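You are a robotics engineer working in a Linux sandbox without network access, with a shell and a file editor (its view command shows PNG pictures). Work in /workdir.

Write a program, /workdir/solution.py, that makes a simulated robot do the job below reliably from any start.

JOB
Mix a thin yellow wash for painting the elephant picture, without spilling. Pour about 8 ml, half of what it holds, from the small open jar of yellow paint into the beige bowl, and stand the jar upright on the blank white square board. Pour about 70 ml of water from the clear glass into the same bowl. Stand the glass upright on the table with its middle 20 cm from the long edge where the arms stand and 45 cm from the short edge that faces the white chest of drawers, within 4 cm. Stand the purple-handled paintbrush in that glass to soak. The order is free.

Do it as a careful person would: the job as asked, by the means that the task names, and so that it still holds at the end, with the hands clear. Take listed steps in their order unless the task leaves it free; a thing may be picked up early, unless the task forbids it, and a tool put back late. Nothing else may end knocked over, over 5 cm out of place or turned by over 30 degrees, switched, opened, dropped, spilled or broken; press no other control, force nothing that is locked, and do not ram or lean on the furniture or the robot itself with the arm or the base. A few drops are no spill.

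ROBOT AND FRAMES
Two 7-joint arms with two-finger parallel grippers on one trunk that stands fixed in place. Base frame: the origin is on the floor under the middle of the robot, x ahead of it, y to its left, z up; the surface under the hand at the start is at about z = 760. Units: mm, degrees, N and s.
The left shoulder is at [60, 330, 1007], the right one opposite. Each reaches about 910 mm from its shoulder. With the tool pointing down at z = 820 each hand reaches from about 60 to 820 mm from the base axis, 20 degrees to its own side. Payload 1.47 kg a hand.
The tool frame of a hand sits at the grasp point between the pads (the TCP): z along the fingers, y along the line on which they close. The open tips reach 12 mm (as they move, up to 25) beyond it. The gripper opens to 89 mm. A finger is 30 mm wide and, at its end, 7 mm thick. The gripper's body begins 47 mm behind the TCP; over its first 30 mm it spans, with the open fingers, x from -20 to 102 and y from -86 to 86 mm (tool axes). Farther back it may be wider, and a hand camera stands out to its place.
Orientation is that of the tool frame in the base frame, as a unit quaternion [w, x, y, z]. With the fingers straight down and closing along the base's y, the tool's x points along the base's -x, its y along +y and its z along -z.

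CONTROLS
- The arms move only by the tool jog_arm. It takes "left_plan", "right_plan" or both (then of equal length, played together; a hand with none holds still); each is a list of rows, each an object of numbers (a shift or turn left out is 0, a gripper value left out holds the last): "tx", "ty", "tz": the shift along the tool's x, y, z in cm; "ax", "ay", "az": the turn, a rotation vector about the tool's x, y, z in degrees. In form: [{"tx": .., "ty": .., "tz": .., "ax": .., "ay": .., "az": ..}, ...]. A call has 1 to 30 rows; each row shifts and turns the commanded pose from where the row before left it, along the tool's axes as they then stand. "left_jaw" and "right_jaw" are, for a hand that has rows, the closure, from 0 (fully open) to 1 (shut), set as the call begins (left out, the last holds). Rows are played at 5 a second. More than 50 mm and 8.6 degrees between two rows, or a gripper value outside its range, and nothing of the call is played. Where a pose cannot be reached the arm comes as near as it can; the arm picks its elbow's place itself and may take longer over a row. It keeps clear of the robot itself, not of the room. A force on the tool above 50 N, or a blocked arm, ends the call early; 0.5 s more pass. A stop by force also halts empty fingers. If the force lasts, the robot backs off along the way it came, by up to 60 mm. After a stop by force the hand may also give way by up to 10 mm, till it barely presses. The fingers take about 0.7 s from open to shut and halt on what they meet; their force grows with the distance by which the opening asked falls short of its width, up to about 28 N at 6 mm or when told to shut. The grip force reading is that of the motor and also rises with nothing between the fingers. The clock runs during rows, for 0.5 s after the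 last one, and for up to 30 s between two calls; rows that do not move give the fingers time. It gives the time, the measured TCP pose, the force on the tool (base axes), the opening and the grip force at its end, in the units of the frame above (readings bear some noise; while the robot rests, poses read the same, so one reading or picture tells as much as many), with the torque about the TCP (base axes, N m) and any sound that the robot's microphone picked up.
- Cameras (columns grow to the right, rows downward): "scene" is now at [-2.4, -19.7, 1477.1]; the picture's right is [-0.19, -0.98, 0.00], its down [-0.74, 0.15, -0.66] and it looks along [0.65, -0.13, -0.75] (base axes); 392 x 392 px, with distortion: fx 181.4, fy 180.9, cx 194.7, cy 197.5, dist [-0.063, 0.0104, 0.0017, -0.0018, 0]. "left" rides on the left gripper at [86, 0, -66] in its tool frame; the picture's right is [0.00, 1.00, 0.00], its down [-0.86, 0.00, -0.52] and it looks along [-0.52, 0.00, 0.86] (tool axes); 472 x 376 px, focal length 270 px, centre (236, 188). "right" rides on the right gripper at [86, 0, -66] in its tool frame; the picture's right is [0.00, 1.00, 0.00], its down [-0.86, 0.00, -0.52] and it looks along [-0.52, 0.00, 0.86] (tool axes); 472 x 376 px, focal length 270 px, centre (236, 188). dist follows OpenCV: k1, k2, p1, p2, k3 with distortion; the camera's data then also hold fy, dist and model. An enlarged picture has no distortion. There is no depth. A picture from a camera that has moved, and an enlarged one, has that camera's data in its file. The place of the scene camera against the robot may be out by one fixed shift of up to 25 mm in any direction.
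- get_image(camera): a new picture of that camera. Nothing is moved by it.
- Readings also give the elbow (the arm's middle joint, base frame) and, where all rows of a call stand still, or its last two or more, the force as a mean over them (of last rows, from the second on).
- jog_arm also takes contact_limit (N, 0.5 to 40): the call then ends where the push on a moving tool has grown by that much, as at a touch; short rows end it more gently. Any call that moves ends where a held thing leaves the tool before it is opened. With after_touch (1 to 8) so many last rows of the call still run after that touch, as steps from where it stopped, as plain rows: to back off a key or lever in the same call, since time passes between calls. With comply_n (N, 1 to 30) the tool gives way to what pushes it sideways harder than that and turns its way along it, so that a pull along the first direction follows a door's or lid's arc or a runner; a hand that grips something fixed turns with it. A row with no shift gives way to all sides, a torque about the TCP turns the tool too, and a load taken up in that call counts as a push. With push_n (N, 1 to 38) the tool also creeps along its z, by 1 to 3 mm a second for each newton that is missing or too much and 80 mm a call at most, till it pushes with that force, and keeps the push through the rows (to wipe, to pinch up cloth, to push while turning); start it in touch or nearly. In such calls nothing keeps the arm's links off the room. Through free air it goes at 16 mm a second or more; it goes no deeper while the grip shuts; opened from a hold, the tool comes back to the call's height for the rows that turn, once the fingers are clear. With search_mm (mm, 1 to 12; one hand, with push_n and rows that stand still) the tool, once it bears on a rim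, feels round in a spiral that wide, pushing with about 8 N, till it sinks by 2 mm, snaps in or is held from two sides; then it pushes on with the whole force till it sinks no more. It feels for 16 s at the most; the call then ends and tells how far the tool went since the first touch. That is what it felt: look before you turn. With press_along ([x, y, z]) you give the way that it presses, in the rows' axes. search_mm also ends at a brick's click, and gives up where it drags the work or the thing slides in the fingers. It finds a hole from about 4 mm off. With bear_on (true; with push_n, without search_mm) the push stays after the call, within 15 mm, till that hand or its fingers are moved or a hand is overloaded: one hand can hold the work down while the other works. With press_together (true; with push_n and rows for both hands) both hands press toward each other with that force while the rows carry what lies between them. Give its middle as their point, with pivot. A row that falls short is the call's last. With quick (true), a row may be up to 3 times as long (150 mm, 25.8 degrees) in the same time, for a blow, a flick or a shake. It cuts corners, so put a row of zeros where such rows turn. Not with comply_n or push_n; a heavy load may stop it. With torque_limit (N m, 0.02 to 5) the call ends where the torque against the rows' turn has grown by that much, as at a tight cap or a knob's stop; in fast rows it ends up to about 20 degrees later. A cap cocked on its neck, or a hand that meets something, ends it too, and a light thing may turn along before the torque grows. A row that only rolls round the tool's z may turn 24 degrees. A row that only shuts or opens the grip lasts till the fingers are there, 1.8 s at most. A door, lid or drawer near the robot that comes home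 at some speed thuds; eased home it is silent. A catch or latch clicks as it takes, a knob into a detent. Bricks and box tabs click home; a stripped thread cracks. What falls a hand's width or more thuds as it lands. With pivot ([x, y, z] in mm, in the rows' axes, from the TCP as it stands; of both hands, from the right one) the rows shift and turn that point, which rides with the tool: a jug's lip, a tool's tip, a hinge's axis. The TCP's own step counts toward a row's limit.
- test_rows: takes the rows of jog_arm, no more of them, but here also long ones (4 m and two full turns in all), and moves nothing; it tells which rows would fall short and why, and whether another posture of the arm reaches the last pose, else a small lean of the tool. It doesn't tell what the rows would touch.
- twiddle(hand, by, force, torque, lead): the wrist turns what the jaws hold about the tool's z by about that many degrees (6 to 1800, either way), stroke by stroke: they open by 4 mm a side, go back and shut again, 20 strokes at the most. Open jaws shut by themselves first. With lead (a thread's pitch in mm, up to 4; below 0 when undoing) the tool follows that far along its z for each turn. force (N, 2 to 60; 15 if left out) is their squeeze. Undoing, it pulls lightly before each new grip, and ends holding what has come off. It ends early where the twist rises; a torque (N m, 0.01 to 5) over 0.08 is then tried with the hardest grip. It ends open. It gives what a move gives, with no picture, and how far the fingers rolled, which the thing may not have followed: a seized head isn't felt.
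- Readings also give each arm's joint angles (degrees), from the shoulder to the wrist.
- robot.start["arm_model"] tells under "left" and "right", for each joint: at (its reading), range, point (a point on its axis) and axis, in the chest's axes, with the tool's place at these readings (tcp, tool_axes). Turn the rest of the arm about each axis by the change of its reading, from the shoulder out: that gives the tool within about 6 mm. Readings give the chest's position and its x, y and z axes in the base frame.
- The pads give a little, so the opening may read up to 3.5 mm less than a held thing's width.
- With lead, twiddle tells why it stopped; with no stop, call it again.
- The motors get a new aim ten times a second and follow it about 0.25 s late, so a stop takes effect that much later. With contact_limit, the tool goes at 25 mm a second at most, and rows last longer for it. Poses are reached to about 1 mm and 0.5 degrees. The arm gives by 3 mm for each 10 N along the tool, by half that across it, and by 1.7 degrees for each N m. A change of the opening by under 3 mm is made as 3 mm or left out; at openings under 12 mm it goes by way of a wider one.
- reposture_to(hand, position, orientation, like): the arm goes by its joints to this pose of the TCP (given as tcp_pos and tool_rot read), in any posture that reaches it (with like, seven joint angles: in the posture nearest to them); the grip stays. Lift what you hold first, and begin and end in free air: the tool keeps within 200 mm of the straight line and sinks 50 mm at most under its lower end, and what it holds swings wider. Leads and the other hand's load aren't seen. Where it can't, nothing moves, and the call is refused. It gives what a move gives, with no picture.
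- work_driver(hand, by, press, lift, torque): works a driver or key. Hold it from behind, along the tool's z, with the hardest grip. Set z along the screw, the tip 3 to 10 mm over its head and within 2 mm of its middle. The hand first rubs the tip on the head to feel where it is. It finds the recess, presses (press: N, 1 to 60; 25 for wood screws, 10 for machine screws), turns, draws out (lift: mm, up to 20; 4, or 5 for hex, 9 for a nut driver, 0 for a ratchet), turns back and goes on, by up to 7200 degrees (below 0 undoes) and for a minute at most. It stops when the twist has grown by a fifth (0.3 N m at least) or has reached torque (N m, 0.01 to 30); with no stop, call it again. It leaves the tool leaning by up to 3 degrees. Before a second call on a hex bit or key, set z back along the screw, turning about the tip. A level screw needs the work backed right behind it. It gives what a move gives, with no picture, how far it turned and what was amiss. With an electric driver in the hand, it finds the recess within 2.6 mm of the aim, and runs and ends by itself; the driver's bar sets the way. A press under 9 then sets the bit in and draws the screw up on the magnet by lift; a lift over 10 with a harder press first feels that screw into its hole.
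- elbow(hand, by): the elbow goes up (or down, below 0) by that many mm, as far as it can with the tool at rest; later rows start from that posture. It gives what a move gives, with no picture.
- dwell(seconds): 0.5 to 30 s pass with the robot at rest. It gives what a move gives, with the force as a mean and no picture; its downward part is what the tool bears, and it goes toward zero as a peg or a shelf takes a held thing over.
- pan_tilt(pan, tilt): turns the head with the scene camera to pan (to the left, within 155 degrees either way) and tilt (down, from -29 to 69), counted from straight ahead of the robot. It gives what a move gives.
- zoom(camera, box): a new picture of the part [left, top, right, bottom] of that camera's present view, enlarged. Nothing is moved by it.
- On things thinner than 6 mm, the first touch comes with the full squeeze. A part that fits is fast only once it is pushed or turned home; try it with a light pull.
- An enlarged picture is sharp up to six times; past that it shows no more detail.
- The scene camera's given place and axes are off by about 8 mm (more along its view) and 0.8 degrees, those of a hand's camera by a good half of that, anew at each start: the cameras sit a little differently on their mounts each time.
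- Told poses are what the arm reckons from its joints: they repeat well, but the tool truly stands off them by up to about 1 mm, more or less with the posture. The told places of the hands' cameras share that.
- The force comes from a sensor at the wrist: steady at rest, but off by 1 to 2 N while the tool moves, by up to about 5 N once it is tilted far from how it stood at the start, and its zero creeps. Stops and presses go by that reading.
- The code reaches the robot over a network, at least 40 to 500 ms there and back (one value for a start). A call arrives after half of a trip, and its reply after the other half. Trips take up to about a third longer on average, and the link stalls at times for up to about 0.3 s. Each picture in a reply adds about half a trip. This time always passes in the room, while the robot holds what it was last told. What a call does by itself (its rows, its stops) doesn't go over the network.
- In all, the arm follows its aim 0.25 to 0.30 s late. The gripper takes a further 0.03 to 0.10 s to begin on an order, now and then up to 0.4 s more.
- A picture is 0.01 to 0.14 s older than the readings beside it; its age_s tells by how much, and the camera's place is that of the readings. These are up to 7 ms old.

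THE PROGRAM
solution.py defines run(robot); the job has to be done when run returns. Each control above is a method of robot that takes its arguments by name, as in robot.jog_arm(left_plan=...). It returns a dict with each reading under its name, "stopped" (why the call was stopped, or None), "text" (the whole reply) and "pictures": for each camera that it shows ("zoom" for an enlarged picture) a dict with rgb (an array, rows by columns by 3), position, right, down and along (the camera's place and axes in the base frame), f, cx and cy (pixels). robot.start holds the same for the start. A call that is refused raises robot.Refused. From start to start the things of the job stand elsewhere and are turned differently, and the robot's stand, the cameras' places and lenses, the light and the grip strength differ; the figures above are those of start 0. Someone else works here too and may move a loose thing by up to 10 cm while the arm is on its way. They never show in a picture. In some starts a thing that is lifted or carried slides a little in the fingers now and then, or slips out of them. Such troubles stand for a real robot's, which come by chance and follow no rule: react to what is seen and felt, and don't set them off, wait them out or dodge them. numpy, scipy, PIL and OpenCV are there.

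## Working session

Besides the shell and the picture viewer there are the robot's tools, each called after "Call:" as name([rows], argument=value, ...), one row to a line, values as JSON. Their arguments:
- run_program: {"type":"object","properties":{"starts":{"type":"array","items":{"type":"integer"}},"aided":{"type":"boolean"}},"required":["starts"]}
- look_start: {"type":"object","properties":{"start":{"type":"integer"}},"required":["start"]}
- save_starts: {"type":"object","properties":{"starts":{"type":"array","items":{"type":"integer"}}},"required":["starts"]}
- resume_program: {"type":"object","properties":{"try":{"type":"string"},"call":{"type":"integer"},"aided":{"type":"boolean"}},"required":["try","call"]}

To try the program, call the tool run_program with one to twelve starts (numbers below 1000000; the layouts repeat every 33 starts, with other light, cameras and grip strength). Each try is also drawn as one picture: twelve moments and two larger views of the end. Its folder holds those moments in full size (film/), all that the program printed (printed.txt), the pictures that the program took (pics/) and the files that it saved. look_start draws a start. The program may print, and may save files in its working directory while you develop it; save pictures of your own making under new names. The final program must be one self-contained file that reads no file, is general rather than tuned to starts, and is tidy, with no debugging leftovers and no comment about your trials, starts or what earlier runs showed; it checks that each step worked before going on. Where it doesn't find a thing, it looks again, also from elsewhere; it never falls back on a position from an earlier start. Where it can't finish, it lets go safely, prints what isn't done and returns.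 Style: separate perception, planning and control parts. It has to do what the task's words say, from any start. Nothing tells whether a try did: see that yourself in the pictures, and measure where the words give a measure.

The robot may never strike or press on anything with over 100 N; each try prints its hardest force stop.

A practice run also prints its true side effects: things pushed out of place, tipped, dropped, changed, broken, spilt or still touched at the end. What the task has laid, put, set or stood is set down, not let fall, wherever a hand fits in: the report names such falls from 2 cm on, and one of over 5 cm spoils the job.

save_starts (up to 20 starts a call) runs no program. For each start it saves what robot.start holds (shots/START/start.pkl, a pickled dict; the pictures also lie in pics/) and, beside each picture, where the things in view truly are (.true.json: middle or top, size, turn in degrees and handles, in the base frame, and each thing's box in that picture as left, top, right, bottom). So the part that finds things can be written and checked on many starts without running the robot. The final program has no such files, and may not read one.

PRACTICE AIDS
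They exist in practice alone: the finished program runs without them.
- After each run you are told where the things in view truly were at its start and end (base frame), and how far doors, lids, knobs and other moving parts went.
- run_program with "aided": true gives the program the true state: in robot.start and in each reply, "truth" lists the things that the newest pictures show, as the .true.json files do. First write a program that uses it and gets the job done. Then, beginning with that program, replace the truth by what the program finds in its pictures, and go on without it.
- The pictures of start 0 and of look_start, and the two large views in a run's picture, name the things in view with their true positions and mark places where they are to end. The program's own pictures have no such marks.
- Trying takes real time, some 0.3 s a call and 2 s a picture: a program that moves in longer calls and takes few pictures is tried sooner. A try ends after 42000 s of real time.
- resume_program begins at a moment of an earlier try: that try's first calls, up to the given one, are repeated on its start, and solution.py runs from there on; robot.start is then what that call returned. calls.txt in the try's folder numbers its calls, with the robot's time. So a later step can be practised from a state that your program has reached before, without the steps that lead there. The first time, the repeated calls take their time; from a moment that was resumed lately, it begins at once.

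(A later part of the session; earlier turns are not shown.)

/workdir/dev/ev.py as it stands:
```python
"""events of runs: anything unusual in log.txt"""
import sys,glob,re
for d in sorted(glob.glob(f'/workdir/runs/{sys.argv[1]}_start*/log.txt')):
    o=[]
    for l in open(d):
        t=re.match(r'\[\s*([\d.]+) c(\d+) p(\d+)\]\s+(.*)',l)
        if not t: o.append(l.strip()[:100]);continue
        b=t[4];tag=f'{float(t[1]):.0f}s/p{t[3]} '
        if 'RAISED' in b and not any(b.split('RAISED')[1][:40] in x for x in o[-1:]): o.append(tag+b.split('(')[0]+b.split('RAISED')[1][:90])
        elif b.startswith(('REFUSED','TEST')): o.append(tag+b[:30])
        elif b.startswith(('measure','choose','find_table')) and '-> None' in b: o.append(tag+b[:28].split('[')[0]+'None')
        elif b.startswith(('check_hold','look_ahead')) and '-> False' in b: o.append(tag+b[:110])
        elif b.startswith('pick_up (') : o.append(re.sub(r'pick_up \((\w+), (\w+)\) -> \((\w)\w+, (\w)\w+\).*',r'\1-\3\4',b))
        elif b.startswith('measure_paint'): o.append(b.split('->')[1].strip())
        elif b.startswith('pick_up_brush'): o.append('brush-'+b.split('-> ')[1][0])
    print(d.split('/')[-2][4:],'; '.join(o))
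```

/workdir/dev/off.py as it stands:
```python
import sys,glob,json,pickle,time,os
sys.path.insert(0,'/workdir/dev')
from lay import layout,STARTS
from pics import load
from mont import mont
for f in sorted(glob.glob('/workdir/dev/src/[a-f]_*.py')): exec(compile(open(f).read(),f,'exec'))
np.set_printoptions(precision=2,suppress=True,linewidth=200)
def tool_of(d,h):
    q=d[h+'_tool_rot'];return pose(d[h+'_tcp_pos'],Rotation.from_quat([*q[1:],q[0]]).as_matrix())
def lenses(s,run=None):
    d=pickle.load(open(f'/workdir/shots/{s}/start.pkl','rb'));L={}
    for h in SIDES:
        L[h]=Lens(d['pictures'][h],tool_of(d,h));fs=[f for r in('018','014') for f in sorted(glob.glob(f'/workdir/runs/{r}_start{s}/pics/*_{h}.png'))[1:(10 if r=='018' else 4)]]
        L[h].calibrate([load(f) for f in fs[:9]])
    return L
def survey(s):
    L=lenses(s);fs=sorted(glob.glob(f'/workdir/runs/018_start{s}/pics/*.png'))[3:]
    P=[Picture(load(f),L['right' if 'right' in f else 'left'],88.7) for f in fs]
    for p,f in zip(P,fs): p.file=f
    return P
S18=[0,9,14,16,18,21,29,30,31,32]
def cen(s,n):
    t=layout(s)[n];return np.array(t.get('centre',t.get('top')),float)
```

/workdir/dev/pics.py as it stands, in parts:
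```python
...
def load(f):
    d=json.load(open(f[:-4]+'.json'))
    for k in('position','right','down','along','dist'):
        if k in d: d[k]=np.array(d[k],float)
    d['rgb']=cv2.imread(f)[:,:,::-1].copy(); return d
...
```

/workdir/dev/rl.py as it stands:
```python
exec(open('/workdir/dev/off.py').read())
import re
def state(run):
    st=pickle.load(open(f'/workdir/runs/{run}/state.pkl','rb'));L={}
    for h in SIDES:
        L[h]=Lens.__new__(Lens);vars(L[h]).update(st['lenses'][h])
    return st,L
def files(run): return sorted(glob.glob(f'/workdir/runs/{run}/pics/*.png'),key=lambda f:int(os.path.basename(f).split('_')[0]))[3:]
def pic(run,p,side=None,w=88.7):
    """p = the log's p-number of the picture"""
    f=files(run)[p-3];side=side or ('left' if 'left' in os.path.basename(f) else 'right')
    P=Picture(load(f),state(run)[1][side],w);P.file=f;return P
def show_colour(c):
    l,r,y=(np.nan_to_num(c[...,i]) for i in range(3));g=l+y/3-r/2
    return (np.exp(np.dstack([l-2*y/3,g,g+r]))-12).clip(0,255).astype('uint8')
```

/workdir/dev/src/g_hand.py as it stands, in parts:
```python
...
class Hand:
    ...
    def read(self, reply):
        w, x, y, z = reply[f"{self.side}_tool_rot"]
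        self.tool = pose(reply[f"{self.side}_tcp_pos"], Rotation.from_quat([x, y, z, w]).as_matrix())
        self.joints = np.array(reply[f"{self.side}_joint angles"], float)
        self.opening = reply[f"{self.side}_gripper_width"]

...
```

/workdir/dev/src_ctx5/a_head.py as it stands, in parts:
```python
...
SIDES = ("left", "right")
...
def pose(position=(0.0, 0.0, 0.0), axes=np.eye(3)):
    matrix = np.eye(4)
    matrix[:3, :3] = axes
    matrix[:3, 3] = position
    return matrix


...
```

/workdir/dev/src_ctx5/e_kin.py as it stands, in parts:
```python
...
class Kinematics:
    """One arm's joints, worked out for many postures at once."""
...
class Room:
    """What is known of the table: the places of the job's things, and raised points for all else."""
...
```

Call:
run_program(starts=[36,37,45,19,20,22,23,24,50,47], aided=true)

```text
start 36: the program ran to its end; ended at 201 s after 96 calls; force stops 0; side effects: yellow jar tipped; yellow jar is still touched; picture: runs/027_start36/film.png
truly, at the start (base frame, mm): paint jar middle [666.0, 270.0, 779.0], turned -103.0 degrees; bead bowl middle [362.0, -99.0, 781.0], turned 73.0 degrees; blank board middle [313.0, 402.0, 762.0], turned -91.0 degrees; rinsing glass middle [804.0, -263.0, 803.0], turned -104.0 degrees; craft table top top [620.0, 50.0, 760.0], turned -90.0 degrees; flat paintbrush middle [362.0, 7.0, 763.0], turned -8.0 degrees; marker cap middle [593.0, 185.0, 766.0], turned 75.0 degrees; stick-on mirror middle [541.0, 326.0, 762.0], turned -90.0 degrees; tape roll middle [530.0, -137.0, 763.0], turned 96.0 degrees; eraser middle [520.0, -250.0, 766.0], turned -65.0 degrees; stick-on mirror middle [568.0, 331.0, 762.0], turned -90.0 degrees; backing card middle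 [550.0, 350.0, 760.0], turned -78.0 degrees; stick-on mirror middle [532.0, 369.0, 762.0], turned -90.0 degrees; marker pen middle [644.0, 172.0, 766.0], turned 75.0 degrees; stick-on mirror middle [559.0, 374.0, 762.0], turned -90.0 degrees; elephant picture middle [631.0, 29.0, 762.0], turned -107.0 degrees
truly, at the end (base frame, mm): paint jar middle [369.0, -144.0, 826.0], turned -80.0 degrees; bead bowl middle [362.0, -99.0, 781.0], turned 73.0 degrees; blank board middle [313.0, 402.0, 762.0], turned -91.0 degrees; rinsing glass middle [804.0, -263.0, 803.0], turned -104.0 degrees; craft table top top [620.0, 50.0, 760.0], turned -90.0 degrees; flat paintbrush middle [362.0, 7.0, 763.0], turned -8.0 degrees; tape roll middle [530.0, -137.0, 763.0], turned 96.0 degrees; eraser middle [520.0, -250.0, 766.0], turned -65.0 degrees; pencil middle [634.0, -142.0, 763.0], turned -14.0 degrees; mixing cup middle [650.0, -195.0, 776.0], turned -90.0 degrees; elephant picture middle [631.0, 29.0, 762.0], turned -107.0 degrees; paint jar lid middle [672.0, 73.0, 770.0], turned -90.0 degrees; craft dryer middle [669.0, -382.0, 783.0], turned 160.0 degrees; marker cap middle [593.0, 185.0, 766.0], turned 75.0 degrees; marker pen middle [644.0, 172.0, 766.0], turned 75.0 degrees; paint jar middle [797.0, -60.0, 779.0], turned -80.0 degrees
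truly, parts that move: glue pump slides from 0 (shut) to 13 (open) mm: -0 at the start, -0 to -0 on the way, -0 at the end; shavings drawer slides from 0 (shut) to 52 (open) mm: -0 at the start, -0 to -0 on the way, -0 at the end; dryer switch slides from 0 (shut) to 16 (open) mm: -0 at the start, -0 to -0 on the way, -0 at the end
CRASH    r = old(*a, **k)
  File "solution.py", line 1679, in pour_paint
    self.paint = measure_paint(picture, bowl)
                 ~~~~~~~~~~~~~^^^^^^^^^^^^^^^
  File "solution.py", line 1916, in new
    r = old(*a, **k)
  File "solution.py", line 669, in measure_paint
    colour = view.colours([picture])[0]
             ~~~~~~~~~~~~~~~~~~~~~~~^^^
TypeError: 'generator' object is not subscriptable

paint 0.0 water 0 clock 200 calls 96 pics 37 cpu 28

start 37: the program ran to its end; ended at 172 s after 87 calls; force stops 0; side effects: yellow jar tipped; yellow jar is still touched; picture: runs/027_start37/film.png
truly, at the start (base frame, mm): paint jar middle [530.0, 253.0, 779.0], turned 161.0 degrees; bead bowl middle [310.0, -40.0, 781.0], turned 97.0 degrees; blank board middle [318.0, 144.0, 762.0], turned 77.0 degrees; rinsing glass middle [873.0, -288.0, 803.0], turned 151.0 degrees; craft table top top [620.0, 50.0, 760.0], turned -90.0 degrees; flat paintbrush middle [568.0, -54.0, 767.0], turned 45.0 degrees; eraser middle [520.0, -250.0, 766.0], turned -65.0 degrees; tape roll middle [530.0, -137.0, 763.0], turned 96.0 degrees; mixing cup middle [650.0, -195.0, 776.0], turned -90.0 degrees; pencil middle [634.0, -142.0, 763.0], turned -14.0 degrees; dryer switch middle [676.0, -385.0, 810.0], slid to 0.0 (shut 0.0, open 16.0); colouring pencil middle [571.0, -473.0, 763.0], turned -2.0 degrees; craft dryer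 middle [669.0, -383.0, 783.0], turned 160.0 degrees; colouring pencil middle [577.0, -504.0, 763.0], turned 1.0 degrees; marker cap middle [593.0, 185.0, 766.0], turned 75.0 degrees
truly, at the end (base frame, mm): paint jar middle [315.0, 3.0, 898.0], turned 143.0 degrees; bead bowl middle [310.0, -40.0, 781.0], turned 97.0 degrees; blank board middle [318.0, 144.0, 762.0], turned 77.0 degrees; rinsing glass middle [873.0, -288.0, 803.0], turned 151.0 degrees; craft table top top [620.0, 50.0, 760.0], turned -90.0 degrees; flat paintbrush middle [568.0, -54.0, 767.0], turned 45.0 degrees; tape roll middle [530.0, -137.0, 763.0], turned 96.0 degrees; elephant picture middle [631.0, 29.0, 762.0], turned -107.0 degrees; eraser middle [520.0, -250.0, 766.0], turned -65.0 degrees; marker cap middle [593.0, 185.0, 766.0], turned 75.0 degrees; pencil middle [634.0, -142.0, 763.0], turned -14.0 degrees; mixing cup middle [650.0, -195.0, 776.0], turned -90.0 degrees; crumpled paper middle [529.0, -640.0, 783.0], turned -90.0 degrees
truly, parts that move: dryer switch slides from 0 (shut) to 16 (open) mm: 0 at the start, 0 to 0 on the way, 0 at the end; glue pump slides from 0 (shut) to 13 (open) mm: -0 at the start, -0 to -0 on the way, -0 at the end; shavings drawer slides from 0 (shut) to 52 (open) mm: -0 at the start, -0 to -0 on the way, -0 at the end
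CRASH    r = old(*a, **k)
  File "solution.py", line 1679, in pour_paint
    self.paint = measure_paint(picture, bowl)
                 ~~~~~~~~~~~~~^^^^^^^^^^^^^^^
  File "solution.py", line 1916, in new
    r = old(*a, **k)
  File "solution.py", line 669, in measure_paint
    colour = view.colours([picture])[0]
             ~~~~~~~~~~~~~~~~~~~~~~~^^^
TypeError: 'generator' object is not subscriptable

paint 0.0 water 0 clock 172 calls 87 pics 37 cpu 29

start 45: the program ran to its end; ended at 181 s after 93 calls; force stops 0; side effects: yellow jar tipped; yellow jar is still touched; picture: runs/027_start45/film.png
truly, at the start (base frame, mm): paint jar middle [755.0, 259.0, 779.0], turned -112.0 degrees; bead bowl middle [401.0, -51.0, 781.0], turned 125.0 degrees; blank board middle [361.0, 233.0, 762.0], turned -70.0 degrees; rinsing glass middle [831.0, -176.0, 803.0], turned 46.0 degrees; craft table top top [670.0, 50.0, 760.0], turned -90.0 degrees; flat paintbrush middle [618.0, -54.0, 767.0], turned 45.0 degrees
truly, at the end (base frame, mm): paint jar middle [415.0, -10.0, 825.0], turned -160.0 degrees; bead bowl middle [401.0, -51.0, 781.0], turned 125.0 degrees; blank board middle [361.0, 233.0, 762.0], turned -70.0 degrees; rinsing glass middle [831.0, -176.0, 803.0], turned 46.0 degrees; flat paintbrush middle [618.0, -54.0, 767.0], turned 45.0 degrees; tape roll middle [580.0, -137.0, 763.0], turned 96.0 degrees; elephant picture middle [681.0, 29.0, 762.0], turned -107.0 degrees; eraser middle [570.0, -250.0, 766.0], turned -65.0 degrees; pencil middle [684.0, -142.0, 763.0], turned -14.0 degrees; mixing cup middle [700.0, -195.0, 776.0], turned -90.0 degrees; backing card middle [600.0, 350.0, 760.0], turned -78.0 degrees
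truly, parts that move: glue pump slides from 0 (shut) to 13 (open) mm: -0 at the start, -0 to -0 on the way, -0 at the end; dryer switch slides from 0 (shut) to 16 (open) mm: -0 at the start, -0 to -0 on the way, -0 at the end; shavings drawer slides from 0 (shut) to 52 (open) mm: -0 at the start, -0 to -0 on the way, -0 at the end
CRASH    r = old(*a, **k)
  File "solution.py", line 1679, in pour_paint
    self.paint = measure_paint(picture, bowl)
                 ~~~~~~~~~~~~~^^^^^^^^^^^^^^^
  File "solution.py", line 1916, in new
    r = old(*a, **k)
  File "solution.py", line 669, in measure_paint
    colour = view.colours([picture])[0]
             ~~~~~~~~~~~~~~~~~~~~~~~^^^
TypeError: 'generator' object is not subscriptable

paint 0.0 water 0 clock 181 calls 93 pics 37 cpu 23

start 19: the program ran to its end; ended at 180 s after 96 calls; force stops 0; side effects: yellow jar tipped; yellow jar is still touched; picture: runs/027_start19/film.png
truly, at the start (base frame, mm): paint jar middle [536.0, 237.0, 779.0], turned -9.0 degrees; bead bowl middle [322.0, -72.0, 781.0], turned 40.0 degrees; blank board middle [429.0, 188.0, 762.0], turned -90.0 degrees; rinsing glass middle [875.0, -292.0, 803.0], turned -28.0 degrees; craft table top top [620.0, 50.0, 760.0], turned -90.0 degrees; flat paintbrush middle [568.0, -54.0, 767.0], turned 45.0 degrees; eraser middle [520.0, -250.0, 766.0], turned -65.0 degrees; tape roll middle [530.0, -137.0, 763.0], turned 96.0 degrees; mixing cup middle [650.0, -195.0, 776.0], turned -90.0 degrees; marker cap middle [593.0, 185.0, 766.0], turned 75.0 degrees; pencil middle [634.0, -142.0, 763.0], turned -14.0 degrees; dryer switch middle [676.0, -385.0, 810.0], slid to 0.0 (shut 0.0, open 16.0); elephant picture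 middle [631.0, 29.0, 762.0], turned -107.0 degrees; colouring pencil middle [571.0, -473.0, 763.0], turned -2.0 degrees; paint jar lid middle [672.0, 73.0, 770.0], turned -90.0 degrees; craft dryer middle [669.0, -383.0, 783.0], turned 160.0 degrees
truly, at the end (base frame, mm): paint jar middle [333.0, -117.0, 826.0], turned 2.0 degrees; bead bowl middle [322.0, -72.0, 781.0], turned 40.0 degrees; blank board middle [429.0, 188.0, 762.0], turned -90.0 degrees; rinsing glass middle [875.0, -292.0, 803.0], turned -28.0 degrees; craft table top top [620.0, 50.0, 760.0], turned -90.0 degrees; flat paintbrush middle [568.0, -54.0, 767.0], turned 45.0 degrees; tape roll middle [530.0, -137.0, 763.0], turned 96.0 degrees; pencil middle [634.0, -142.0, 763.0], turned -14.0 degrees; mixing cup middle [650.0, -195.0, 776.0], turned -90.0 degrees; elephant picture middle [631.0, 29.0, 762.0], turned -107.0 degrees; paint jar lid middle [672.0, 73.0, 770.0], turned -90.0 degrees; marker cap middle [593.0, 185.0, 766.0], turned 75.0 degrees; marker pen middle [644.0, 172.0, 766.0], turned 75.0 degrees; craft dryer middle [669.0, -383.0, 783.0], turned 160.0 degrees
truly, parts that move: dryer switch slides from 0 (shut) to 16 (open) mm: 0 at the start, 0 to 0 on the way, 0 at the end; glue pump slides from 0 (shut) to 13 (open) mm: -0 at the start, -0 to -0 on the way, -0 at the end; shavings drawer slides from 0 (shut) to 52 (open) mm: -0 at the start, -0 to -0 on the way, -0 at the end
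CRASH    r = old(*a, **k)
  File "solution.py", line 1679, in pour_paint
    self.paint = measure_paint(picture, bowl)
                 ~~~~~~~~~~~~~^^^^^^^^^^^^^^^
  File "solution.py", line 1916, in new
    r = old(*a, **k)
  File "solution.py", line 669, in measure_paint
    colour = view.colours([picture])[0]
             ~~~~~~~~~~~~~~~~~~~~~~~^^^
TypeError: 'generator' object is not subscriptable

paint 0.0 water 0 clock 180 calls 96 pics 37 cpu 29

start 20: the program ran to its end; ended at 191 s after 93 calls; force stops 0; side effects: yellow jar tipped; yellow jar is still touched; picture: runs/027_start20/film.png
truly, at the start (base frame, mm): paint jar middle [570.0, 220.0, 779.0], turned -64.0 degrees; bead bowl middle [376.0, -129.0, 781.0], turned 107.0 degrees; blank board middle [381.0, 78.0, 762.0], turned -104.0 degrees; rinsing glass middle [800.0, -205.0, 803.0], turned -90.0 degrees; craft table top top [670.0, 50.0, 760.0], turned -90.0 degrees; flat paintbrush middle [618.0, -54.0, 767.0], turned 45.0 degrees; eraser middle [570.0, -250.0, 766.0], turned -65.0 degrees; tape roll middle [580.0, -137.0, 763.0], turned 96.0 degrees; mixing cup middle [700.0, -195.0, 776.0], turned -90.0 degrees; pencil middle [684.0, -142.0, 763.0], turned -14.0 degrees; marker cap middle [643.0, 185.0, 766.0], turned 75.0 degrees
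truly, at the end (base frame, mm): paint jar middle [379.0, -171.0, 827.0], turned -38.0 degrees; bead bowl middle [376.0, -129.0, 781.0], turned 107.0 degrees; blank board middle [381.0, 78.0, 762.0], turned -104.0 degrees; rinsing glass middle [800.0, -205.0, 803.0], turned -90.0 degrees; craft table top top [670.0, 50.0, 760.0], turned -90.0 degrees; flat paintbrush middle [618.0, -54.0, 767.0], turned 45.0 degrees; tape roll middle [580.0, -137.0, 763.0], turned 96.0 degrees; eraser middle [570.0, -250.0, 766.0], turned -65.0 degrees; pencil middle [684.0, -142.0, 763.0], turned -14.0 degrees; mixing cup middle [700.0, -195.0, 776.0], turned -90.0 degrees; elephant picture middle [681.0, 29.0, 762.0], turned -107.0 degrees; craft dryer middle [719.0, -383.0, 783.0], turned 160.0 degrees; paint jar lid middle [722.0, 73.0, 770.0], turned -90.0 degrees; marker cap middle [643.0, 185.0, 766.0], turned 75.0 degrees
truly, parts that move: glue pump slides from 0 (shut) to 13 (open) mm: -0 at the start, -0 to -0 on the way, -0 at the end; dryer switch slides from 0 (shut) to 16 (open) mm: -0 at the start, -0 to -0 on the way, -0 at the end; shavings drawer slides from 0 (shut) to 52 (open) mm: -0 at the start, -0 to -0 on the way, -0 at the end
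CRASH    r = old(*a, **k)
  File "solution.py", line 1679, in pour_paint
    self.paint = measure_paint(picture, bowl)
                 ~~~~~~~~~~~~~^^^^^^^^^^^^^^^
  File "solution.py", line 1916, in new
    r = old(*a, **k)
  File "solution.py", line 669, in measure_paint
    colour = view.colours([picture])[0]
             ~~~~~~~~~~~~~~~~~~~~~~~^^^
TypeError: 'generator' object is not subscriptable

paint 0.0 water 0 clock 190 calls 93 pics 37 cpu 28

start 22: the program ran to its end; ended at 772 s after 359 calls; force stops 0; side effects: yellow jar tipped; yellow jar is still touched; picture: runs/027_start22/film.png
truly, at the start (base frame, mm): paint jar middle [518.0, 45.0, 779.0], turned -4.0 degrees; bead bowl middle [285.0, -132.0, 781.0], turned 75.0 degrees; blank board middle [346.0, 285.0, 762.0], turned 10.0 degrees; rinsing glass middle [754.0, -276.0, 803.0], turned 26.0 degrees; craft table top top [620.0, 0.0, 760.0], turned -90.0 degrees; flat paintbrush middle [568.0, -104.0, 767.0], turned 45.0 degrees; eraser middle [520.0, -300.0, 766.0], turned -65.0 degrees; tape roll middle [530.0, -187.0, 763.0], turned 96.0 degrees; pencil middle [634.0, -192.0, 763.0], turned -14.0 degrees; mixing cup middle [650.0, -245.0, 776.0], turned -90.0 degrees; dryer switch middle [676.0, -435.0, 810.0], slid to -0.0 (shut 0.0, open 16.0); colouring pencil middle [571.0, -523.0, 763.0], turned -2.0 degrees
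truly, at the end (base frame, mm): paint jar middle [295.0, -176.0, 826.0], turned 0.0 degrees; bead bowl middle [285.0, -132.0, 781.0], turned 75.0 degrees; blank board middle [346.0, 285.0, 762.0], turned 10.0 degrees; rinsing glass middle [754.0, -276.0, 803.0], turned 26.0 degrees; craft table top top [620.0, 0.0, 760.0], turned -90.0 degrees; flat paintbrush middle [568.0, -104.0, 767.0], turned 45.0 degrees; tape roll middle [530.0, -187.0, 763.0], turned 96.0 degrees; pencil middle [634.0, -192.0, 763.0], turned -14.0 degrees; mixing cup middle [650.0, -245.0, 776.0], turned -90.0 degrees; elephant picture middle [631.0, -21.0, 762.0], turned -107.0 degrees; paint jar lid middle [672.0, 23.0, 770.0], turned -90.0 degrees
truly, parts that move: dryer switch slides from 0 (shut) to 16 (open) mm: -0 at the start, -0 to -0 on the way, -0 at the end; painting turntable turns from 0 (shut) to 360 (open) degrees: 0 at the start, 0 to 0 on the way, 0 at the end; glue pump slides from 0 (shut) to 13 (open) mm: -0 at the start, -0 to -0 on the way, -0 at the end
Mishap: there is no way on with the jar.
Mishap: there is no way on with the jar.
Mishap: there is no way on with the jar.
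CRASH    r = old(*a, **k)
  File "solution.py", line 1679, in pour_paint
    self.paint = measure_paint(picture, bowl)
                 ~~~~~~~~~~~~~^^^^^^^^^^^^^^^
  File "solution.py", line 1916, in new
    r = old(*a, **k)
  File "solution.py", line 669, in measure_paint
    colour = view.colours([picture])[0]
             ~~~~~~~~~~~~~~~~~~~~~~~^^^
TypeError: 'generator' object is not subscriptable

paint 0.0 water 0 clock 772 calls 358 pics 127 cpu 82

start 23: the program ran to its end; ended at 162 s after 89 calls; force stops 0; side effects: yellow jar tipped; yellow jar is still touched; picture: runs/027_start23/film.png
truly, at the start (base frame, mm): paint jar middle [730.0, 94.0, 779.0], turned 76.0 degrees; bead bowl middle [312.0, 64.0, 781.0], turned -38.0 degrees; blank board middle [337.0, 283.0, 762.0], turned -64.0 degrees; rinsing glass middle [760.0, -156.0, 803.0], turned 66.0 degrees; craft table top top [620.0, 150.0, 760.0], turned -90.0 degrees; flat paintbrush middle [568.0, 46.0, 767.0], turned 45.0 degrees; eraser middle [520.0, -150.0, 766.0], turned -65.0 degrees; tape roll middle [530.0, -37.0, 763.0], turned 96.0 degrees
truly, at the end (base frame, mm): paint jar middle [323.0, 105.0, 828.0], turned 2.0 degrees; bead bowl middle [312.0, 64.0, 781.0], turned -38.0 degrees; blank board middle [337.0, 283.0, 762.0], turned -64.0 degrees; rinsing glass middle [760.0, -156.0, 803.0], turned 66.0 degrees; craft table top top [620.0, 150.0, 760.0], turned -90.0 degrees; flat paintbrush middle [568.0, 46.0, 767.0], turned 45.0 degrees; tape roll middle [530.0, -37.0, 763.0], turned 96.0 degrees; elephant picture middle [631.0, 129.0, 762.0], turned -107.0 degrees; eraser middle [520.0, -150.0, 766.0], turned -65.0 degrees; pencil middle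 [634.0, -42.0, 763.0], turned -14.0 degrees; paint jar lid middle [672.0, 173.0, 770.0], turned -90.0 degrees; mixing cup middle [650.0, -95.0, 776.0], turned -90.0 degrees; backing card middle [550.0, 450.0, 760.0], turned -78.0 degrees
truly, parts that move: dryer switch slides from 0 (shut) to 16 (open) mm: -0 at the start, -0 to -0 on the way, -0 at the end; glue pump slides from 0 (shut) to 13 (open) mm: -0 at the start, -0 to -0 on the way, -0 at the end; shavings drawer slides from 0 (shut) to 52 (open) mm: -0 at the start, -0 to -0 on the way, -0 at the end
CRASH    r = old(*a, **k)
  File "solution.py", line 1679, in pour_paint
    self.paint = measure_paint(picture, bowl)
                 ~~~~~~~~~~~~~^^^^^^^^^^^^^^^
  File "solution.py", line 1916, in new
    r = old(*a, **k)
  File "solution.py", line 669, in measure_paint
    colour = view.colours([picture])[0]
             ~~~~~~~~~~~~~~~~~~~~~~~^^^
TypeError: 'generator' object is not subscriptable

paint 0.0 water 0 clock 162 calls 89 pics 37 cpu 27

start 24: the program ran to its end; ended at 174 s after 92 calls; force stops 0; side effects: yellow jar tipped; yellow jar is still touched; picture: runs/027_start24/film.png
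truly, at the start (base frame, mm): paint jar middle [536.0, 63.0, 779.0], turned 124.0 degrees; bead bowl middle [399.0, -36.0, 781.0], turned 28.0 degrees; blank board middle [357.0, 334.0, 762.0], turned -89.0 degrees; rinsing glass middle [765.0, -242.0, 803.0], turned 44.0 degrees; craft table top top [620.0, 50.0, 760.0], turned -90.0 degrees; flat paintbrush middle [568.0, -54.0, 767.0], turned 45.0 degrees; eraser middle [520.0, -250.0, 766.0], turned -65.0 degrees; tape roll middle [530.0, -137.0, 763.0], turned 96.0 degrees; mixing cup middle [650.0, -195.0, 776.0], turned -90.0 degrees; pencil middle [634.0, -142.0, 763.0], turned -14.0 degrees; dryer switch middle [676.0, -385.0, 810.0], slid to -0.0 (shut 0.0, open 16.0); marker cap middle [593.0, 185.0, 766.0], turned 75.0 degrees; craft dryer middle [669.0, -383.0, 783.0], turned 160.0 degrees; elephant picture middle [631.0, 29.0, 762.0], turned -107.0 degrees; colouring pencil middle [571.0, -473.0, 763.0], turned -2.0 degrees; stick-on mirror middle [541.0, 325.0, 762.0], turned -90.0 degrees
truly, at the end (base frame, mm): paint jar middle [406.0, -78.0, 827.0], turned 133.0 degrees; bead bowl middle [399.0, -36.0, 781.0], turned 28.0 degrees; blank board middle [357.0, 334.0, 762.0], turned -89.0 degrees; rinsing glass middle [765.0, -242.0, 803.0], turned 44.0 degrees; craft table top top [620.0, 50.0, 760.0], turned -90.0 degrees; flat paintbrush middle [568.0, -54.0, 767.0], turned 45.0 degrees; tape roll middle [530.0, -137.0, 763.0], turned 96.0 degrees; eraser middle [520.0, -250.0, 766.0], turned -65.0 degrees; pencil middle [634.0, -142.0, 763.0], turned -14.0 degrees; elephant picture middle [631.0, 29.0, 762.0], turned -107.0 degrees; paint jar lid middle [672.0, 73.0, 770.0], turned -90.0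 degrees; marker cap middle [593.0, 185.0, 766.0], turned 75.0 degrees; marker pen middle [644.0, 172.0, 766.0], turned 75.0 degrees; paint jar lid middle [788.0, 2.0, 795.0], turned -67.0 degrees; paint jar middle [788.0, 2.0, 779.0], turned -67.0 degrees; paint jar middle [797.0, -60.0, 779.0], turned -80.0 degrees
truly, parts that move: dryer switch slides from 0 (shut) to 16 (open) mm: -0 at the start, -0 to -0 on the way, -0 at the end; glue pump slides from 0 (shut) to 13 (open) mm: -0 at the start, -0 to -0 on the way, -0 at the end; shavings drawer slides from 0 (shut) to 52 (open) mm: -0 at the start, -0 to -0 on the way, -0 at the end
CRASH    r = old(*a, **k)
  File "solution.py", line 1679, in pour_paint
    self.paint = measure_paint(picture, bowl)
                 ~~~~~~~~~~~~~^^^^^^^^^^^^^^^
  File "solution.py", line 1916, in new
    r = old(*a, **k)
  File "solution.py", line 669, in measure_paint
    colour = view.colours([picture])[0]
             ~~~~~~~~~~~~~~~~~~~~~~~^^^
TypeError: 'generator' object is not subscriptable

paint 0.0 water 0 clock 174 calls 92 pics 37 cpu 28

start 50: the program ran to its end; ended at 195 s after 90 calls; force stops 0; side effects: yellow jar tipped; yellow jar is still touched; picture: runs/027_start50/film.png
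truly, at the start (base frame, mm): paint jar middle [714.0, 205.0, 779.0], turned 121.0 degrees; bead bowl middle [328.0, 26.0, 781.0], turned -81.0 degrees; blank board middle [377.0, 347.0, 762.0], turned -83.0 degrees; rinsing glass middle [841.0, -220.0, 803.0], turned -31.0 degrees; craft table top top [670.0, 0.0, 760.0], turned -90.0 degrees; flat paintbrush middle [618.0, -104.0, 767.0], turned 45.0 degrees; tape roll middle [580.0, -187.0, 763.0], turned 96.0 degrees; eraser middle [570.0, -300.0, 766.0], turned -65.0 degrees
truly, at the end (base frame, mm): paint jar middle [331.0, -16.0, 826.0], turned 154.0 degrees; bead bowl middle [328.0, 26.0, 781.0], turned -81.0 degrees; blank board middle [377.0, 347.0, 762.0], turned -83.0 degrees; rinsing glass middle [841.0, -220.0, 803.0], turned -31.0 degrees; craft table top top [670.0, 0.0, 760.0], turned -90.0 degrees; marker cap middle [643.0, 135.0, 766.0], turned 75.0 degrees; elephant picture middle [681.0, -21.0, 762.0], turned -107.0 degrees; stick-on mirror middle [591.0, 275.0, 762.0], turned -90.0 degrees; paint jar lid middle [722.0, 23.0, 770.0], turned -90.0 degrees; marker pen middle [694.0, 122.0, 766.0], turned 75.0 degrees; stick-on mirror middle [618.0, 281.0, 762.0], turned -90.0 degrees; backing card middle [600.0, 300.0, 760.0], turned -78.0 degrees; stick-on mirror middle [582.0, 318.0, 762.0], turned -90.0 degrees; mixing cup middle [700.0, -245.0, 776.0], turned -90.0 degrees; stick-on mirror middle [609.0, 324.0, 762.0], turned -90.0 degrees
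truly, parts that move: painting turntable turns from 0 (shut) to 360 (open) degrees: 0 at the start, 0 to 0 on the way, 0 at the end; glue pump slides from 0 (shut) to 13 (open) mm: -0 at the start, -0 to -0 on the way, -0 at the end; dryer switch slides from 0 (shut) to 16 (open) mm: -0 at the start, -0 to -0 on the way, -0 at the end
CRASH    r = old(*a, **k)
  File "solution.py", line 1679, in pour_paint
    self.paint = measure_paint(picture, bowl)
                 ~~~~~~~~~~~~~^^^^^^^^^^^^^^^
  File "solution.py", line 1916, in new
    r = old(*a, **k)
  File "solution.py", line 669, in measure_paint
    colour = view.colours([picture])[0]
             ~~~~~~~~~~~~~~~~~~~~~~~^^^
TypeError: 'generator' object is not subscriptable

paint 0.0 water 0 clock 195 calls 90 pics 37 cpu 29

start 47: the program ran to its end; ended at 174 s after 91 calls; force stops 0; side effects: yellow jar tipped; yellow jar is still touched; picture: runs/027_start47/film.png
truly, at the start (base frame, mm): paint jar middle [710.0, 338.0, 779.0], turned -158.0 degrees; bead bowl middle [364.0, 72.0, 781.0], turned -65.0 degrees; blank board middle [448.0, 310.0, 762.0], turned -66.0 degrees; rinsing glass middle [935.0, -252.0, 803.0], turned -60.0 degrees; craft table top top [670.0, 100.0, 760.0], turned -90.0 degrees; flat paintbrush middle [618.0, -4.0, 767.0], turned 45.0 degrees; eraser middle [570.0, -200.0, 766.0], turned -65.0 degrees; tape roll middle [580.0, -87.0, 763.0], turned 96.0 degrees; mixing cup middle [700.0, -145.0, 776.0], turned -90.0 degrees; pencil middle [684.0, -92.0, 763.0], turned -14.0 degrees; dryer switch middle [726.0, -335.0, 810.0], slid to -0.0 (shut 0.0, open 16.0); colouring pencil middle [621.0, -423.0, 763.0], turned -2.0 degrees; craft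 dryer middle [719.0, -333.0, 783.0], turned 160.0 degrees; colouring pencil middle [627.0, -454.0, 763.0], turned 1.0 degrees
truly, at the end (base frame, mm): paint jar middle [372.0, 113.0, 826.0], turned 163.0 degrees; bead bowl middle [364.0, 72.0, 781.0], turned -65.0 degrees; blank board middle [448.0, 310.0, 762.0], turned -66.0 degrees; rinsing glass middle [935.0, -252.0, 803.0], turned -60.0 degrees; craft table top top [670.0, 100.0, 760.0], turned -90.0 degrees; flat paintbrush middle [618.0, -4.0, 767.0], turned 45.0 degrees; tape roll middle [580.0, -87.0, 763.0], turned 96.0 degrees; elephant picture middle [681.0, 79.0, 762.0], turned -107.0 degrees; marker pen middle [694.0, 222.0, 766.0], turned 75.0 degrees; paint jar lid middle [722.0, 123.0, 770.0], turned -90.0 degrees; pencil middle [684.0, -92.0, 763.0], turned -14.0 degrees; eraser middle [570.0, -200.0, 766.0], turned -65.0 degrees; mixing cup middle [700.0, -145.0, 776.0], turned -90.0 degrees
truly, parts that move: dryer switch slides from 0 (shut) to 16 (open) mm: -0 at the start, -0 to -0 on the way, -0 at the end; glue pump slides from 0 (shut) to 13 (open) mm: -0 at the start, -0 to -0 on the way, -0 at the end; shavings drawer slides from 0 (shut) to 52 (open) mm: -0 at the start, -0 to -0 on the way, -0 at the end
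CRASH    r = old(*a, **k)
  File "solution.py", line 1679, in pour_paint
    self.paint = measure_paint(picture, bowl)
                 ~~~~~~~~~~~~~^^^^^^^^^^^^^^^
  File "solution.py", line 1916, in new
    r = old(*a, **k)
  File "solution.py", line 669, in measure_paint
    colour = view.colours([picture])[0]
             ~~~~~~~~~~~~~~~~~~~~~~~^^^
TypeError: 'generator' object is not subscriptable

paint 0.0 water 0 clock 174 calls 91 pics 37 cpu 23
```

```bash
cd /workdir && grep -n "colours(" dev/src/*.py; sed -i 's/colour = view.colours(\[picture\])\[0\]/colour = next(view.colours([picture]))/' dev/src/d_fit.py; python3 dev/ev.py 027 | cut -c1-400 | grep -v Traceback | cut -d';' -f1-8; grep -n "jar\|way_on\|TEST" runs/027_start22/log.txt | cut -c1-330 | head -40; cat dev/src/c_find.py | sed -n 1,60p
```

```text
dev/src/c_find.py:22:    def colours(self, pictures):
dev/src/c_find.py:40:        return np.nan_to_num(self.mean(map(directions, self.colours(pictures))))
dev/src/c_find.py:148:    colour = view.mean(view.colours(pictures))
dev/src/c_find.py:168:    colour = view.mean(view.colours(pictures))
dev/src/c_find.py:179:                            for colour in view.colours(pictures)])
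dev/src/c_find.py:214:    for colour in view.colours(pictures):
dev/src/d_fit.py:154:    colour = view.colours([picture])[0]
6:[ 135.4 c69 p32] measure_jar (Picture, [515.9  42.1 798. ], 45.00) -> [518.3  44.5 798.4] 
7:[ 135.4 c69 p32] measure (left, jar, [515.9  42.1 798. ], 45.00) -> [518.3  44.5 798. ]z[0.0, 0.0, 1.0]  | true [518.0, 45.0, 779.0] tilt 0
8:[ 135.4 c69 p32] locate (jar) -> [518.3  44.5 798. ]z[0.0, 0.0, 1.0]  | true [518.0, 45.0, 779.0] tilt 0
10:[ 153.6 c73 p32] choose (jar, function, 8.50) -> (right, Plan(cost 4.8 yaws [69, 101, 141] pitch 35 q6 28))  | true [518.0, 45.0, 779.0] tilt 0
11:[ 160.5 c76 p33] measure_jar (Picture, [518.3  44.5 798. ], 20.00) -> [518.   44.5 798.7] 
12:[ 160.5 c76 p33] measure (right, jar, [518.3  44.5 798. ], 20.00) -> [518.   44.6 798. ]z[0.0, 0.0, 1.0]  | true [518.0, 45.0, 779.0] tilt 0
13:[ 172.8 c80 p33] pick_up (jar, True) -> (right, True)  | true [518.0, 45.0, 813.0] tilt 1
14:[ 172.8 c80 p33] way_on (right, partial, partial) RAISED Trouble('there is no way on with the jar')
15:[ 172.8 c80 p33] bring_to_bowl (right, jar) RAISED Trouble('there is no way on with the jar')
16:[ 172.8 c80 p33] pour_paint (right) RAISED Trouble('there is no way on with the jar')
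24:[ 323.2 c156 p62] measure_jar (Picture, [516.7  41.8 798. ], 45.00) -> [519.3  42.9 798.6] 
25:[ 323.2 c156 p62] measure (left, jar, [516.7  41.8 798. ], 45.00) -> [519.3  42.9 798. ]z[0.0, 0.0, 1.0]  | true [519.0, 44.0, 779.0] tilt 0
26:[ 323.2 c156 p62] locate (jar) -> [519.3  42.9 798. ]z[0.0, 0.0, 1.0]  | true [519.0, 44.0, 779.0] tilt 0
28:[ 341.1 c161 p62] choose (jar, function, 8.50) -> (right, Plan(cost 4.8 yaws [69, 101, 141] pitch 35 q6 28))  | true [519.0, 44.0, 779.0] tilt 0
29:[ 347.7 c164 p63] measure_jar (Picture, [519.3  42.9 798. ], 20.00) -> [519.1  43.4 801. ] 
30:[ 347.7 c164 p63] measure (right, jar, [519.3  42.9 798. ], 20.00) -> [519.1  43.6 798. ]z[0.0, 0.0, 1.0]  | true [519.0, 44.0, 779.0] tilt 0
31:[ 358.5 c167 p63] pick_up (jar, True) -> (right, True)  | true [519.0, 44.0, 813.0] tilt 0
32:[ 358.5 c167 p63] way_on (right, partial, partial) RAISED Trouble('there is no way on with the jar')
33:[ 358.5 c167 p63] bring_to_bowl (right, jar) RAISED Trouble('there is no way on with the jar')
34:[ 358.5 c167 p63] pour_paint (right) RAISED Trouble('there is no way on with the jar')
42:[ 509.5 c245 p92] measure_jar (Picture, [517.1  40.9 798. ], 45.00) -> [519.4  43.2 798.8] 
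43:[ 509.5 c245 p92] measure (left, jar, [517.1  40.9 798. ], 45.00) -> [519.5  43.2 798. ]z[0.0, 0.0, 1.0]  | true [520.0, 44.0, 779.0] tilt 0
44:[ 509.5 c245 p92] locate (jar) -> [519.5  43.2 798. ]z[0.0, 0.0, 1.0]  | true [520.0, 44.0, 779.0] tilt 0
46:[ 527.8 c250 p92] choose (jar, function, 8.50) -> (right, Plan(cost 4.8 yaws [69, 101, 141] pitch 35 q6 28))  | true [520.0, 44.0, 779.0] tilt 0
47:[ 534.9 c253 p93] measure_jar (Picture, [519.5  43.2 798. ], 20.00) -> [519.5  43.7 799.2] 
48:[ 534.9 c253 p93] measure (right, jar, [519.5  43.2 798. ], 20.00) -> [519.5  43.8 798. ]z[0.0, 0.0, 1.0]  | true [520.0, 44.0, 779.0] tilt 0
49:[ 545.2 c256 p93] pick_up (jar, True) -> (right, True)  | true [520.0, 43.0, 814.0] tilt 0
50:[ 545.2 c256 p93] way_on (right, partial, partial) RAISED Trouble('there is no way on with the jar')
51:[ 545.2 c256 p93] bring_to_bowl (right, jar) RAISED Trouble('there is no way on with the jar')
52:[ 545.2 c256 p93] pour_paint (right) RAISED Trouble('there is no way on with the jar')
62:[ 702.5 c334 p122] measure_jar (Picture, [518.4  42.6 798. ], 45.00) -> [520.2  43.3 798.7] 
63:[ 702.5 c334 p122] measure (left, jar, [518.4  42.6 798. ], 45.00) -> [520.2  43.3 798. ]z[0.0, 0.0, 1.0]  | true [520.0, 44.0, 779.0] tilt 0
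64:[ 702.5 c334 p122] locate (jar) -> [520.2  43.3 798. ]z[0.0, 0.0, 1.0]  | true [520.0, 44.0, 779.0] tilt 0
66:[ 719.7 c338 p122] choose (jar, function, 8.50) -> (right, Plan(cost 5.0 yaws [99, 101, 141] pitch 30 q6 38))  | true [520.0, 44.0, 779.0] tilt 0
67:[ 726.5 c341 p123] measure_jar (Picture, [520.2  43.3 798. ], 20.00) -> [520.   43.7 797.3] 
68:[ 726.5 c341 p123] measure (right, jar, [520.2  43.3 798. ], 20.00) -> [520.   43.6 798. ]z[0.0, 0.0, 1.0]  | true [520.0, 44.0, 779.0] tilt 0
69:[ 738.6 c345 p123] pick_up (jar, True) -> (right, True)  | true [520.0, 44.0, 814.0] tilt 1
71:[ 738.6 c346 p123] way_on (right, partial, partial) -> Plan(cost 4.7 yaws [101, 141] pitch 30 q6 38)  w 30.8 hold [-8.  0. -6.]z[0.87, 0.0, -0.5]
72:[ 749.5 c350 p124] measure_jar (Picture, [ 309.9 -257.1  869.2], 20.00) -> [ 311.  -259.8  867.8] 
74:[ 749.5 c350 p124] check_hold (right, jar) -> True  | true [310.0, -259.0, 849.0] tilt 2
# ----------------------------------------------------------------------------------------
# Perception: the things on the table
# ----------------------------------------------------------------------------------------

BOWL_RADIUS, BOWL_HEIGHT = 59.0, 41.0
BOARD_SIDE, BOARD_HEIGHT = 152.0, 5.0
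JAR_RADIUS, JAR_HEIGHT = 16.0, 38.0
GLASS_RADIUS, GLASS_HEIGHT = 34.5, 85.0
BRUSH_LENGTH, HANDLE_LENGTH = 189.0, 150.0
STAND_FRONT = 190.0


class TopView:
    """A level square of the room, onto which pictures are laid."""

    def __init__(self, centre, reach, step):
        offsets = np.arange(-reach, reach + step / 2.0, step)
        x, y = np.meshgrid(offsets, offsets, indexing="ij")
        self.points = (np.dstack([x, y, np.zeros_like(x)]) + centre).astype(np.float32)
        self.step = step

    def colours(self, pictures):
        return (picture.at(picture.colour, self.points) for picture in pictures)

    @staticmethod
    def mean(layers):
        total = count = np.float32(0.0)
        for layer in layers:
            total, count = total + np.nan_to_num(layer), count + np.isfinite(layer)
        return np.where(count > 0, total / np.maximum(count, 1.0), np.nan).astype(np.float32)

    def edges(self, pictures):
        """Edge directions as doubled-angle vectors, of length one for a clear edge."""
        def directions(colour):
            weighted = cv2.GaussianBlur(colour * np.float32([1.0, 3.0, 1.5]), (5, 5), 0.8)
            gx, gy = np.gradient(weighted, axis=(0, 1))
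            xx, yy, xy = (np.sum(a * b, axis=2) for a, b in ((gx, gx), (gy, gy), (gx, gy)))
            return np.dstack([xx - yy, 2.0 * xy]) / (xx + yy + 0.02 ** 2)[..., None]

        return np.nan_to_num(self.mean(map(directions, self.colours(pictures))))

    def trace(self, layers, outline, weights):
        """For each place, the weighted mean of the layers along an outline around it."""
        cells = np.round(outline[:, :2] / self.step).astype(int)
        half = np.abs(cells).max()
        kernel = np.zeros((2 * half + 1, 2 * half + 1, weights.shape[1]), np.float32)
        np.add.at(kernel, tuple((cells + half).T), weights / len(cells))
        return sum(cv2.filter2D(layers[..., i], -1, kernel[..., i], borderType=cv2.BORDER_CONSTANT)
                   for i in range(weights.shape[1]))

    def match(self, edges, outline, normals):
        """For each place, the share of an outline around it that lies on edges of its direction."""
        angles = 2.0 * np.arctan2(normals[:, 1], normals[:, 0])
        return self.trace(edges, outline, np.column_stack([np.cos(angles), np.sin(angles)]))

    def share(self, mask, radius):
        """For each place, the share of a disc around it that lies in the mask."""
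        size = 2 * int(radius / self.step) + 1
        disc = cv2.getStructuringElement(cv2.MORPH_ELLIPSE, (size, size)).astype(np.float32)
        return cv2.filter2D(mask.astype(np.float32), -1, disc / disc.sum(), borderType=cv2.BORDER_CONSTANT)
```

```bash
cd /workdir && sed -n 1,92p dev/src/e_kin.py; cat > dev/t34.py <<'EOF'
exec(open('/workdir/dev/rl.py').read())
run='027_start22';st,L=state(run)
d=pickle.load(open('/workdir/shots/22/start.pkl','rb'))
K={h:Kinematics(d['arm_model'][h],pose(d['chest position'],np.array(d['chest axes']).T)) for h in SIDES}
room=Room();room.clutter=st['clutter'];room.places=st['places'];print(room.places)
for l in open(f'/workdir/runs/{run}/moves.txt'):
    if 74<=int(l.split()[0])<=80: print(l.strip())
c=room.clutter;j=room.places['jar']
n=c[np.hypot(*(c-j)[:,:2].T)<120];print(len(n),n[:,2].max() if len(n) else 0)
EOF
python3 dev/t34.py
```

```text
# ----------------------------------------------------------------------------------------
# Planning: the arms and the room
# ----------------------------------------------------------------------------------------

class Kinematics:
    """One arm's joints, worked out for many postures at once."""

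    TURN_WEIGHT = 300.0

    def __init__(self, model, chest):
        self.zero = np.array(model["at"], float)
        self.low, self.high = np.array(model["range"], float).T
        self.points = apply(chest, model["point"])
        self.axes = unit(model["axis"]) @ chest[:3, :3].T
        self.tool = chest @ pose(model["tcp"], np.array(model["tool_axes"]).T)
        self.skews = np.array([np.cross(np.eye(3), axis) for axis in self.axes])
        self.shoulder = self.points[0]

    def forward(self, joints):
        """Tool poses, and a point on and the axis of each joint."""
        angles = np.radians(joints - self.zero)[..., None, None]
        turns = np.eye(3) + np.sin(angles) * self.skews + (1 - np.cos(angles)) * (self.skews @ self.skews)
        chain = np.tile(np.eye(4), (len(joints), 1, 1))
        points, axes = np.empty((2, len(joints), 7, 3))
        for i, point in enumerate(self.points):
            points[:, i] = chain[:, :3, :3] @ point + chain[:, :3, 3]
            axes[:, i] = chain[:, :3, :3] @ self.axes[i]
            chain[:, :3, :3] = chain[:, :3, :3] @ turns[:, i]
            chain[:, :3, 3] = points[:, i] - chain[:, :3, :3] @ point
        return chain @ self.tool, points, axes

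    def bones(self, joints):
        """Points along the arm, from the shoulder to the hand, for postures in an array of any shape."""
        tools, points, _ = self.forward(joints.reshape(-1, 7))
        shoulder, elbow, wrist = points[:, 0], points[:, 3], points[:, 5]
        hand = apply(tools, [(0.0, 0.0, -240.0), (0.0, 0.0, -150.0), (30.0, 0.0, -60.0)])
        arm = np.concatenate([np.linspace(shoulder, elbow, 3, endpoint=False), np.linspace(elbow, wrist, 5)])
        return np.hstack([np.swapaxes(arm, 0, 1), hand]).reshape(joints.shape[:-1] + (-1, 3))

    def step(self, joints, goals, free=np.ones(7)):
        """Joints after the smallest change toward the goals, and how far off they were before."""
        tools, points, axes = self.forward(joints)
        turn = np.radians(rotation_vector(goals[:, :3, :3] @ np.swapaxes(tools[:, :3, :3], 1, 2)))
        error = np.hstack([goals[:, :3, 3] - tools[:, :3, 3], turn * self.TURN_WEIGHT])
        columns = np.dstack([np.cross(axes, tools[:, None, :3, 3] - points), axes * self.TURN_WEIGHT])
        columns *= free[:, None]
        normal = np.swapaxes(columns, 1, 2) @ columns + 25.0 * np.eye(6)
        change = np.degrees(columns @ np.linalg.solve(normal, error[..., None]))[..., 0]
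        change /= np.maximum(1.0, np.abs(change).max(axis=1, keepdims=True) / 15.0)
        return np.clip(joints + change, self.low + 1.0, self.high - 1.0), np.linalg.norm(error, axis=1)

    def postures(self, goals, swings=(0.0,)):
        """Distinct elbow-up postures that reach the goals, and the index of the goal of each."""
        seeds = [[0.0, 20.0, swing, 100.0, twist, 55.0, -twist] for swing in swings for twist in (0, -90, 90)]
        index = np.repeat(np.arange(len(goals)), len(seeds))
        joints = np.tile(seeds, (len(goals), 1))
        reach = goals[index, :3, 3] - 200.0 * goals[index, :3, 2] - self.shoulder
        joints[:, 0] = np.degrees(np.arctan2(reach[:, 1], reach[:, 0])) * np.sign(self.axes[0, 2])
        for _ in range(35):
            joints, error = self.step(joints, goals[index], free=np.array([1, 1, 0, 1, 1, 1, 1.0]))
        good = error < 0.5
        _, first = np.unique(np.column_stack([index, np.round(joints / 5.0)])[good], axis=0, return_index=True)
        return joints[good][first], index[good][first]

    def strain(self, joints):
        """Zero for an easy posture, about one at a joint limit or a singular posture."""
        room = np.minimum(joints - self.low, self.high - joints).min(axis=1)
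        swing = np.abs(np.sin(np.radians(joints[:, 1])) * np.sin(np.radians(joints[:, 2])))
        return (np.maximum(0.0, 1.0 - (room - 3.0) / 22.0) ** 2
                + np.maximum(0.0, 1.0 - (joints[:, 3] - 30.0) / 20.0) ** 2
                + 0.5 * np.maximum(0.0, 1.0 - np.abs(joints[:, 5]) / 30.0) ** 2
                + 0.3 * swing ** 2)

    def follow(self, joints, routes):
        """Plays straight legs through the routes' poses; gives the postures on the way and a cost."""
        start = self.forward(joints)[0]
        track, worst, travel = [joints], self.strain(joints), np.zeros(len(joints))
        for goal in np.swapaxes(routes, 0, 1):
            length, angle = gap(start, goal)
            count = int(max(length.max() / 25.0, angle.max() / 5.0)) + 1
            for goals in between(start, goal, np.arange(1, count + 1) / count):
                for _ in range(3):
                    joints, error = self.step(joints, goals)
                stride = np.abs(joints - track[-1]).max(axis=1)
                haste = np.maximum(0.0, stride / 12.0 - 1.0)
                worst = np.maximum(worst, np.where(error > 5.0, np.inf, self.strain(joints) + haste))
                travel += stride
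                track.append(joints)
            start = goal
        return np.swapaxes(track, 0, 1), 3.0 * worst + travel / 500.0

{'bowl': array([ 285.5, -133.5,  801. ]), 'board': array([345.5, 283. , 765. ]), 'jar': array([520.23,  43.33, 798.  ]), 'glass': array([ 754.36, -275.73,  844.74]), 'brush': array([ 554.69, -116.95,  764.  ])}
74 156.7 jog_arm right [515.4, 36.9, 999.7] [  15.    2.   19.  125.   81.   28. -103.] 49.9 [0.0, 0.1, 0.0]
75 160.5 jog_arm right [515.5, 37.7, 840.3] [  16.   22.   18.  123.  112.   26. -142.] 49.9 [0.0, 0.1, 0.1]
77 162.8 jog_arm right [515.4, 37.7, 840.3] [  16.   22.   18.  123.  112.   26. -142.] 49.9 [0.1, 0.0, 0.2]
78 167.2 jog_arm right [515.3, 36.9, 793.1] [  17.   29.   16.  121.  118.   29. -152.] 49.9 [-0.1, 0.1, 0.1]
79 169.9 jog_arm right [515.3, 36.9, 793.3] [  17.   29.   16.  121.  118.   29. -152.] 30.8 [-0.4, 0.2, 0.3]
80 172.8 jog_arm right [515.3, 36.7, 827.6] [  17.   24.   18.  122.  114.   27. -145.] 30.8 [0.2, -0.2, -0.3]
0 0
```

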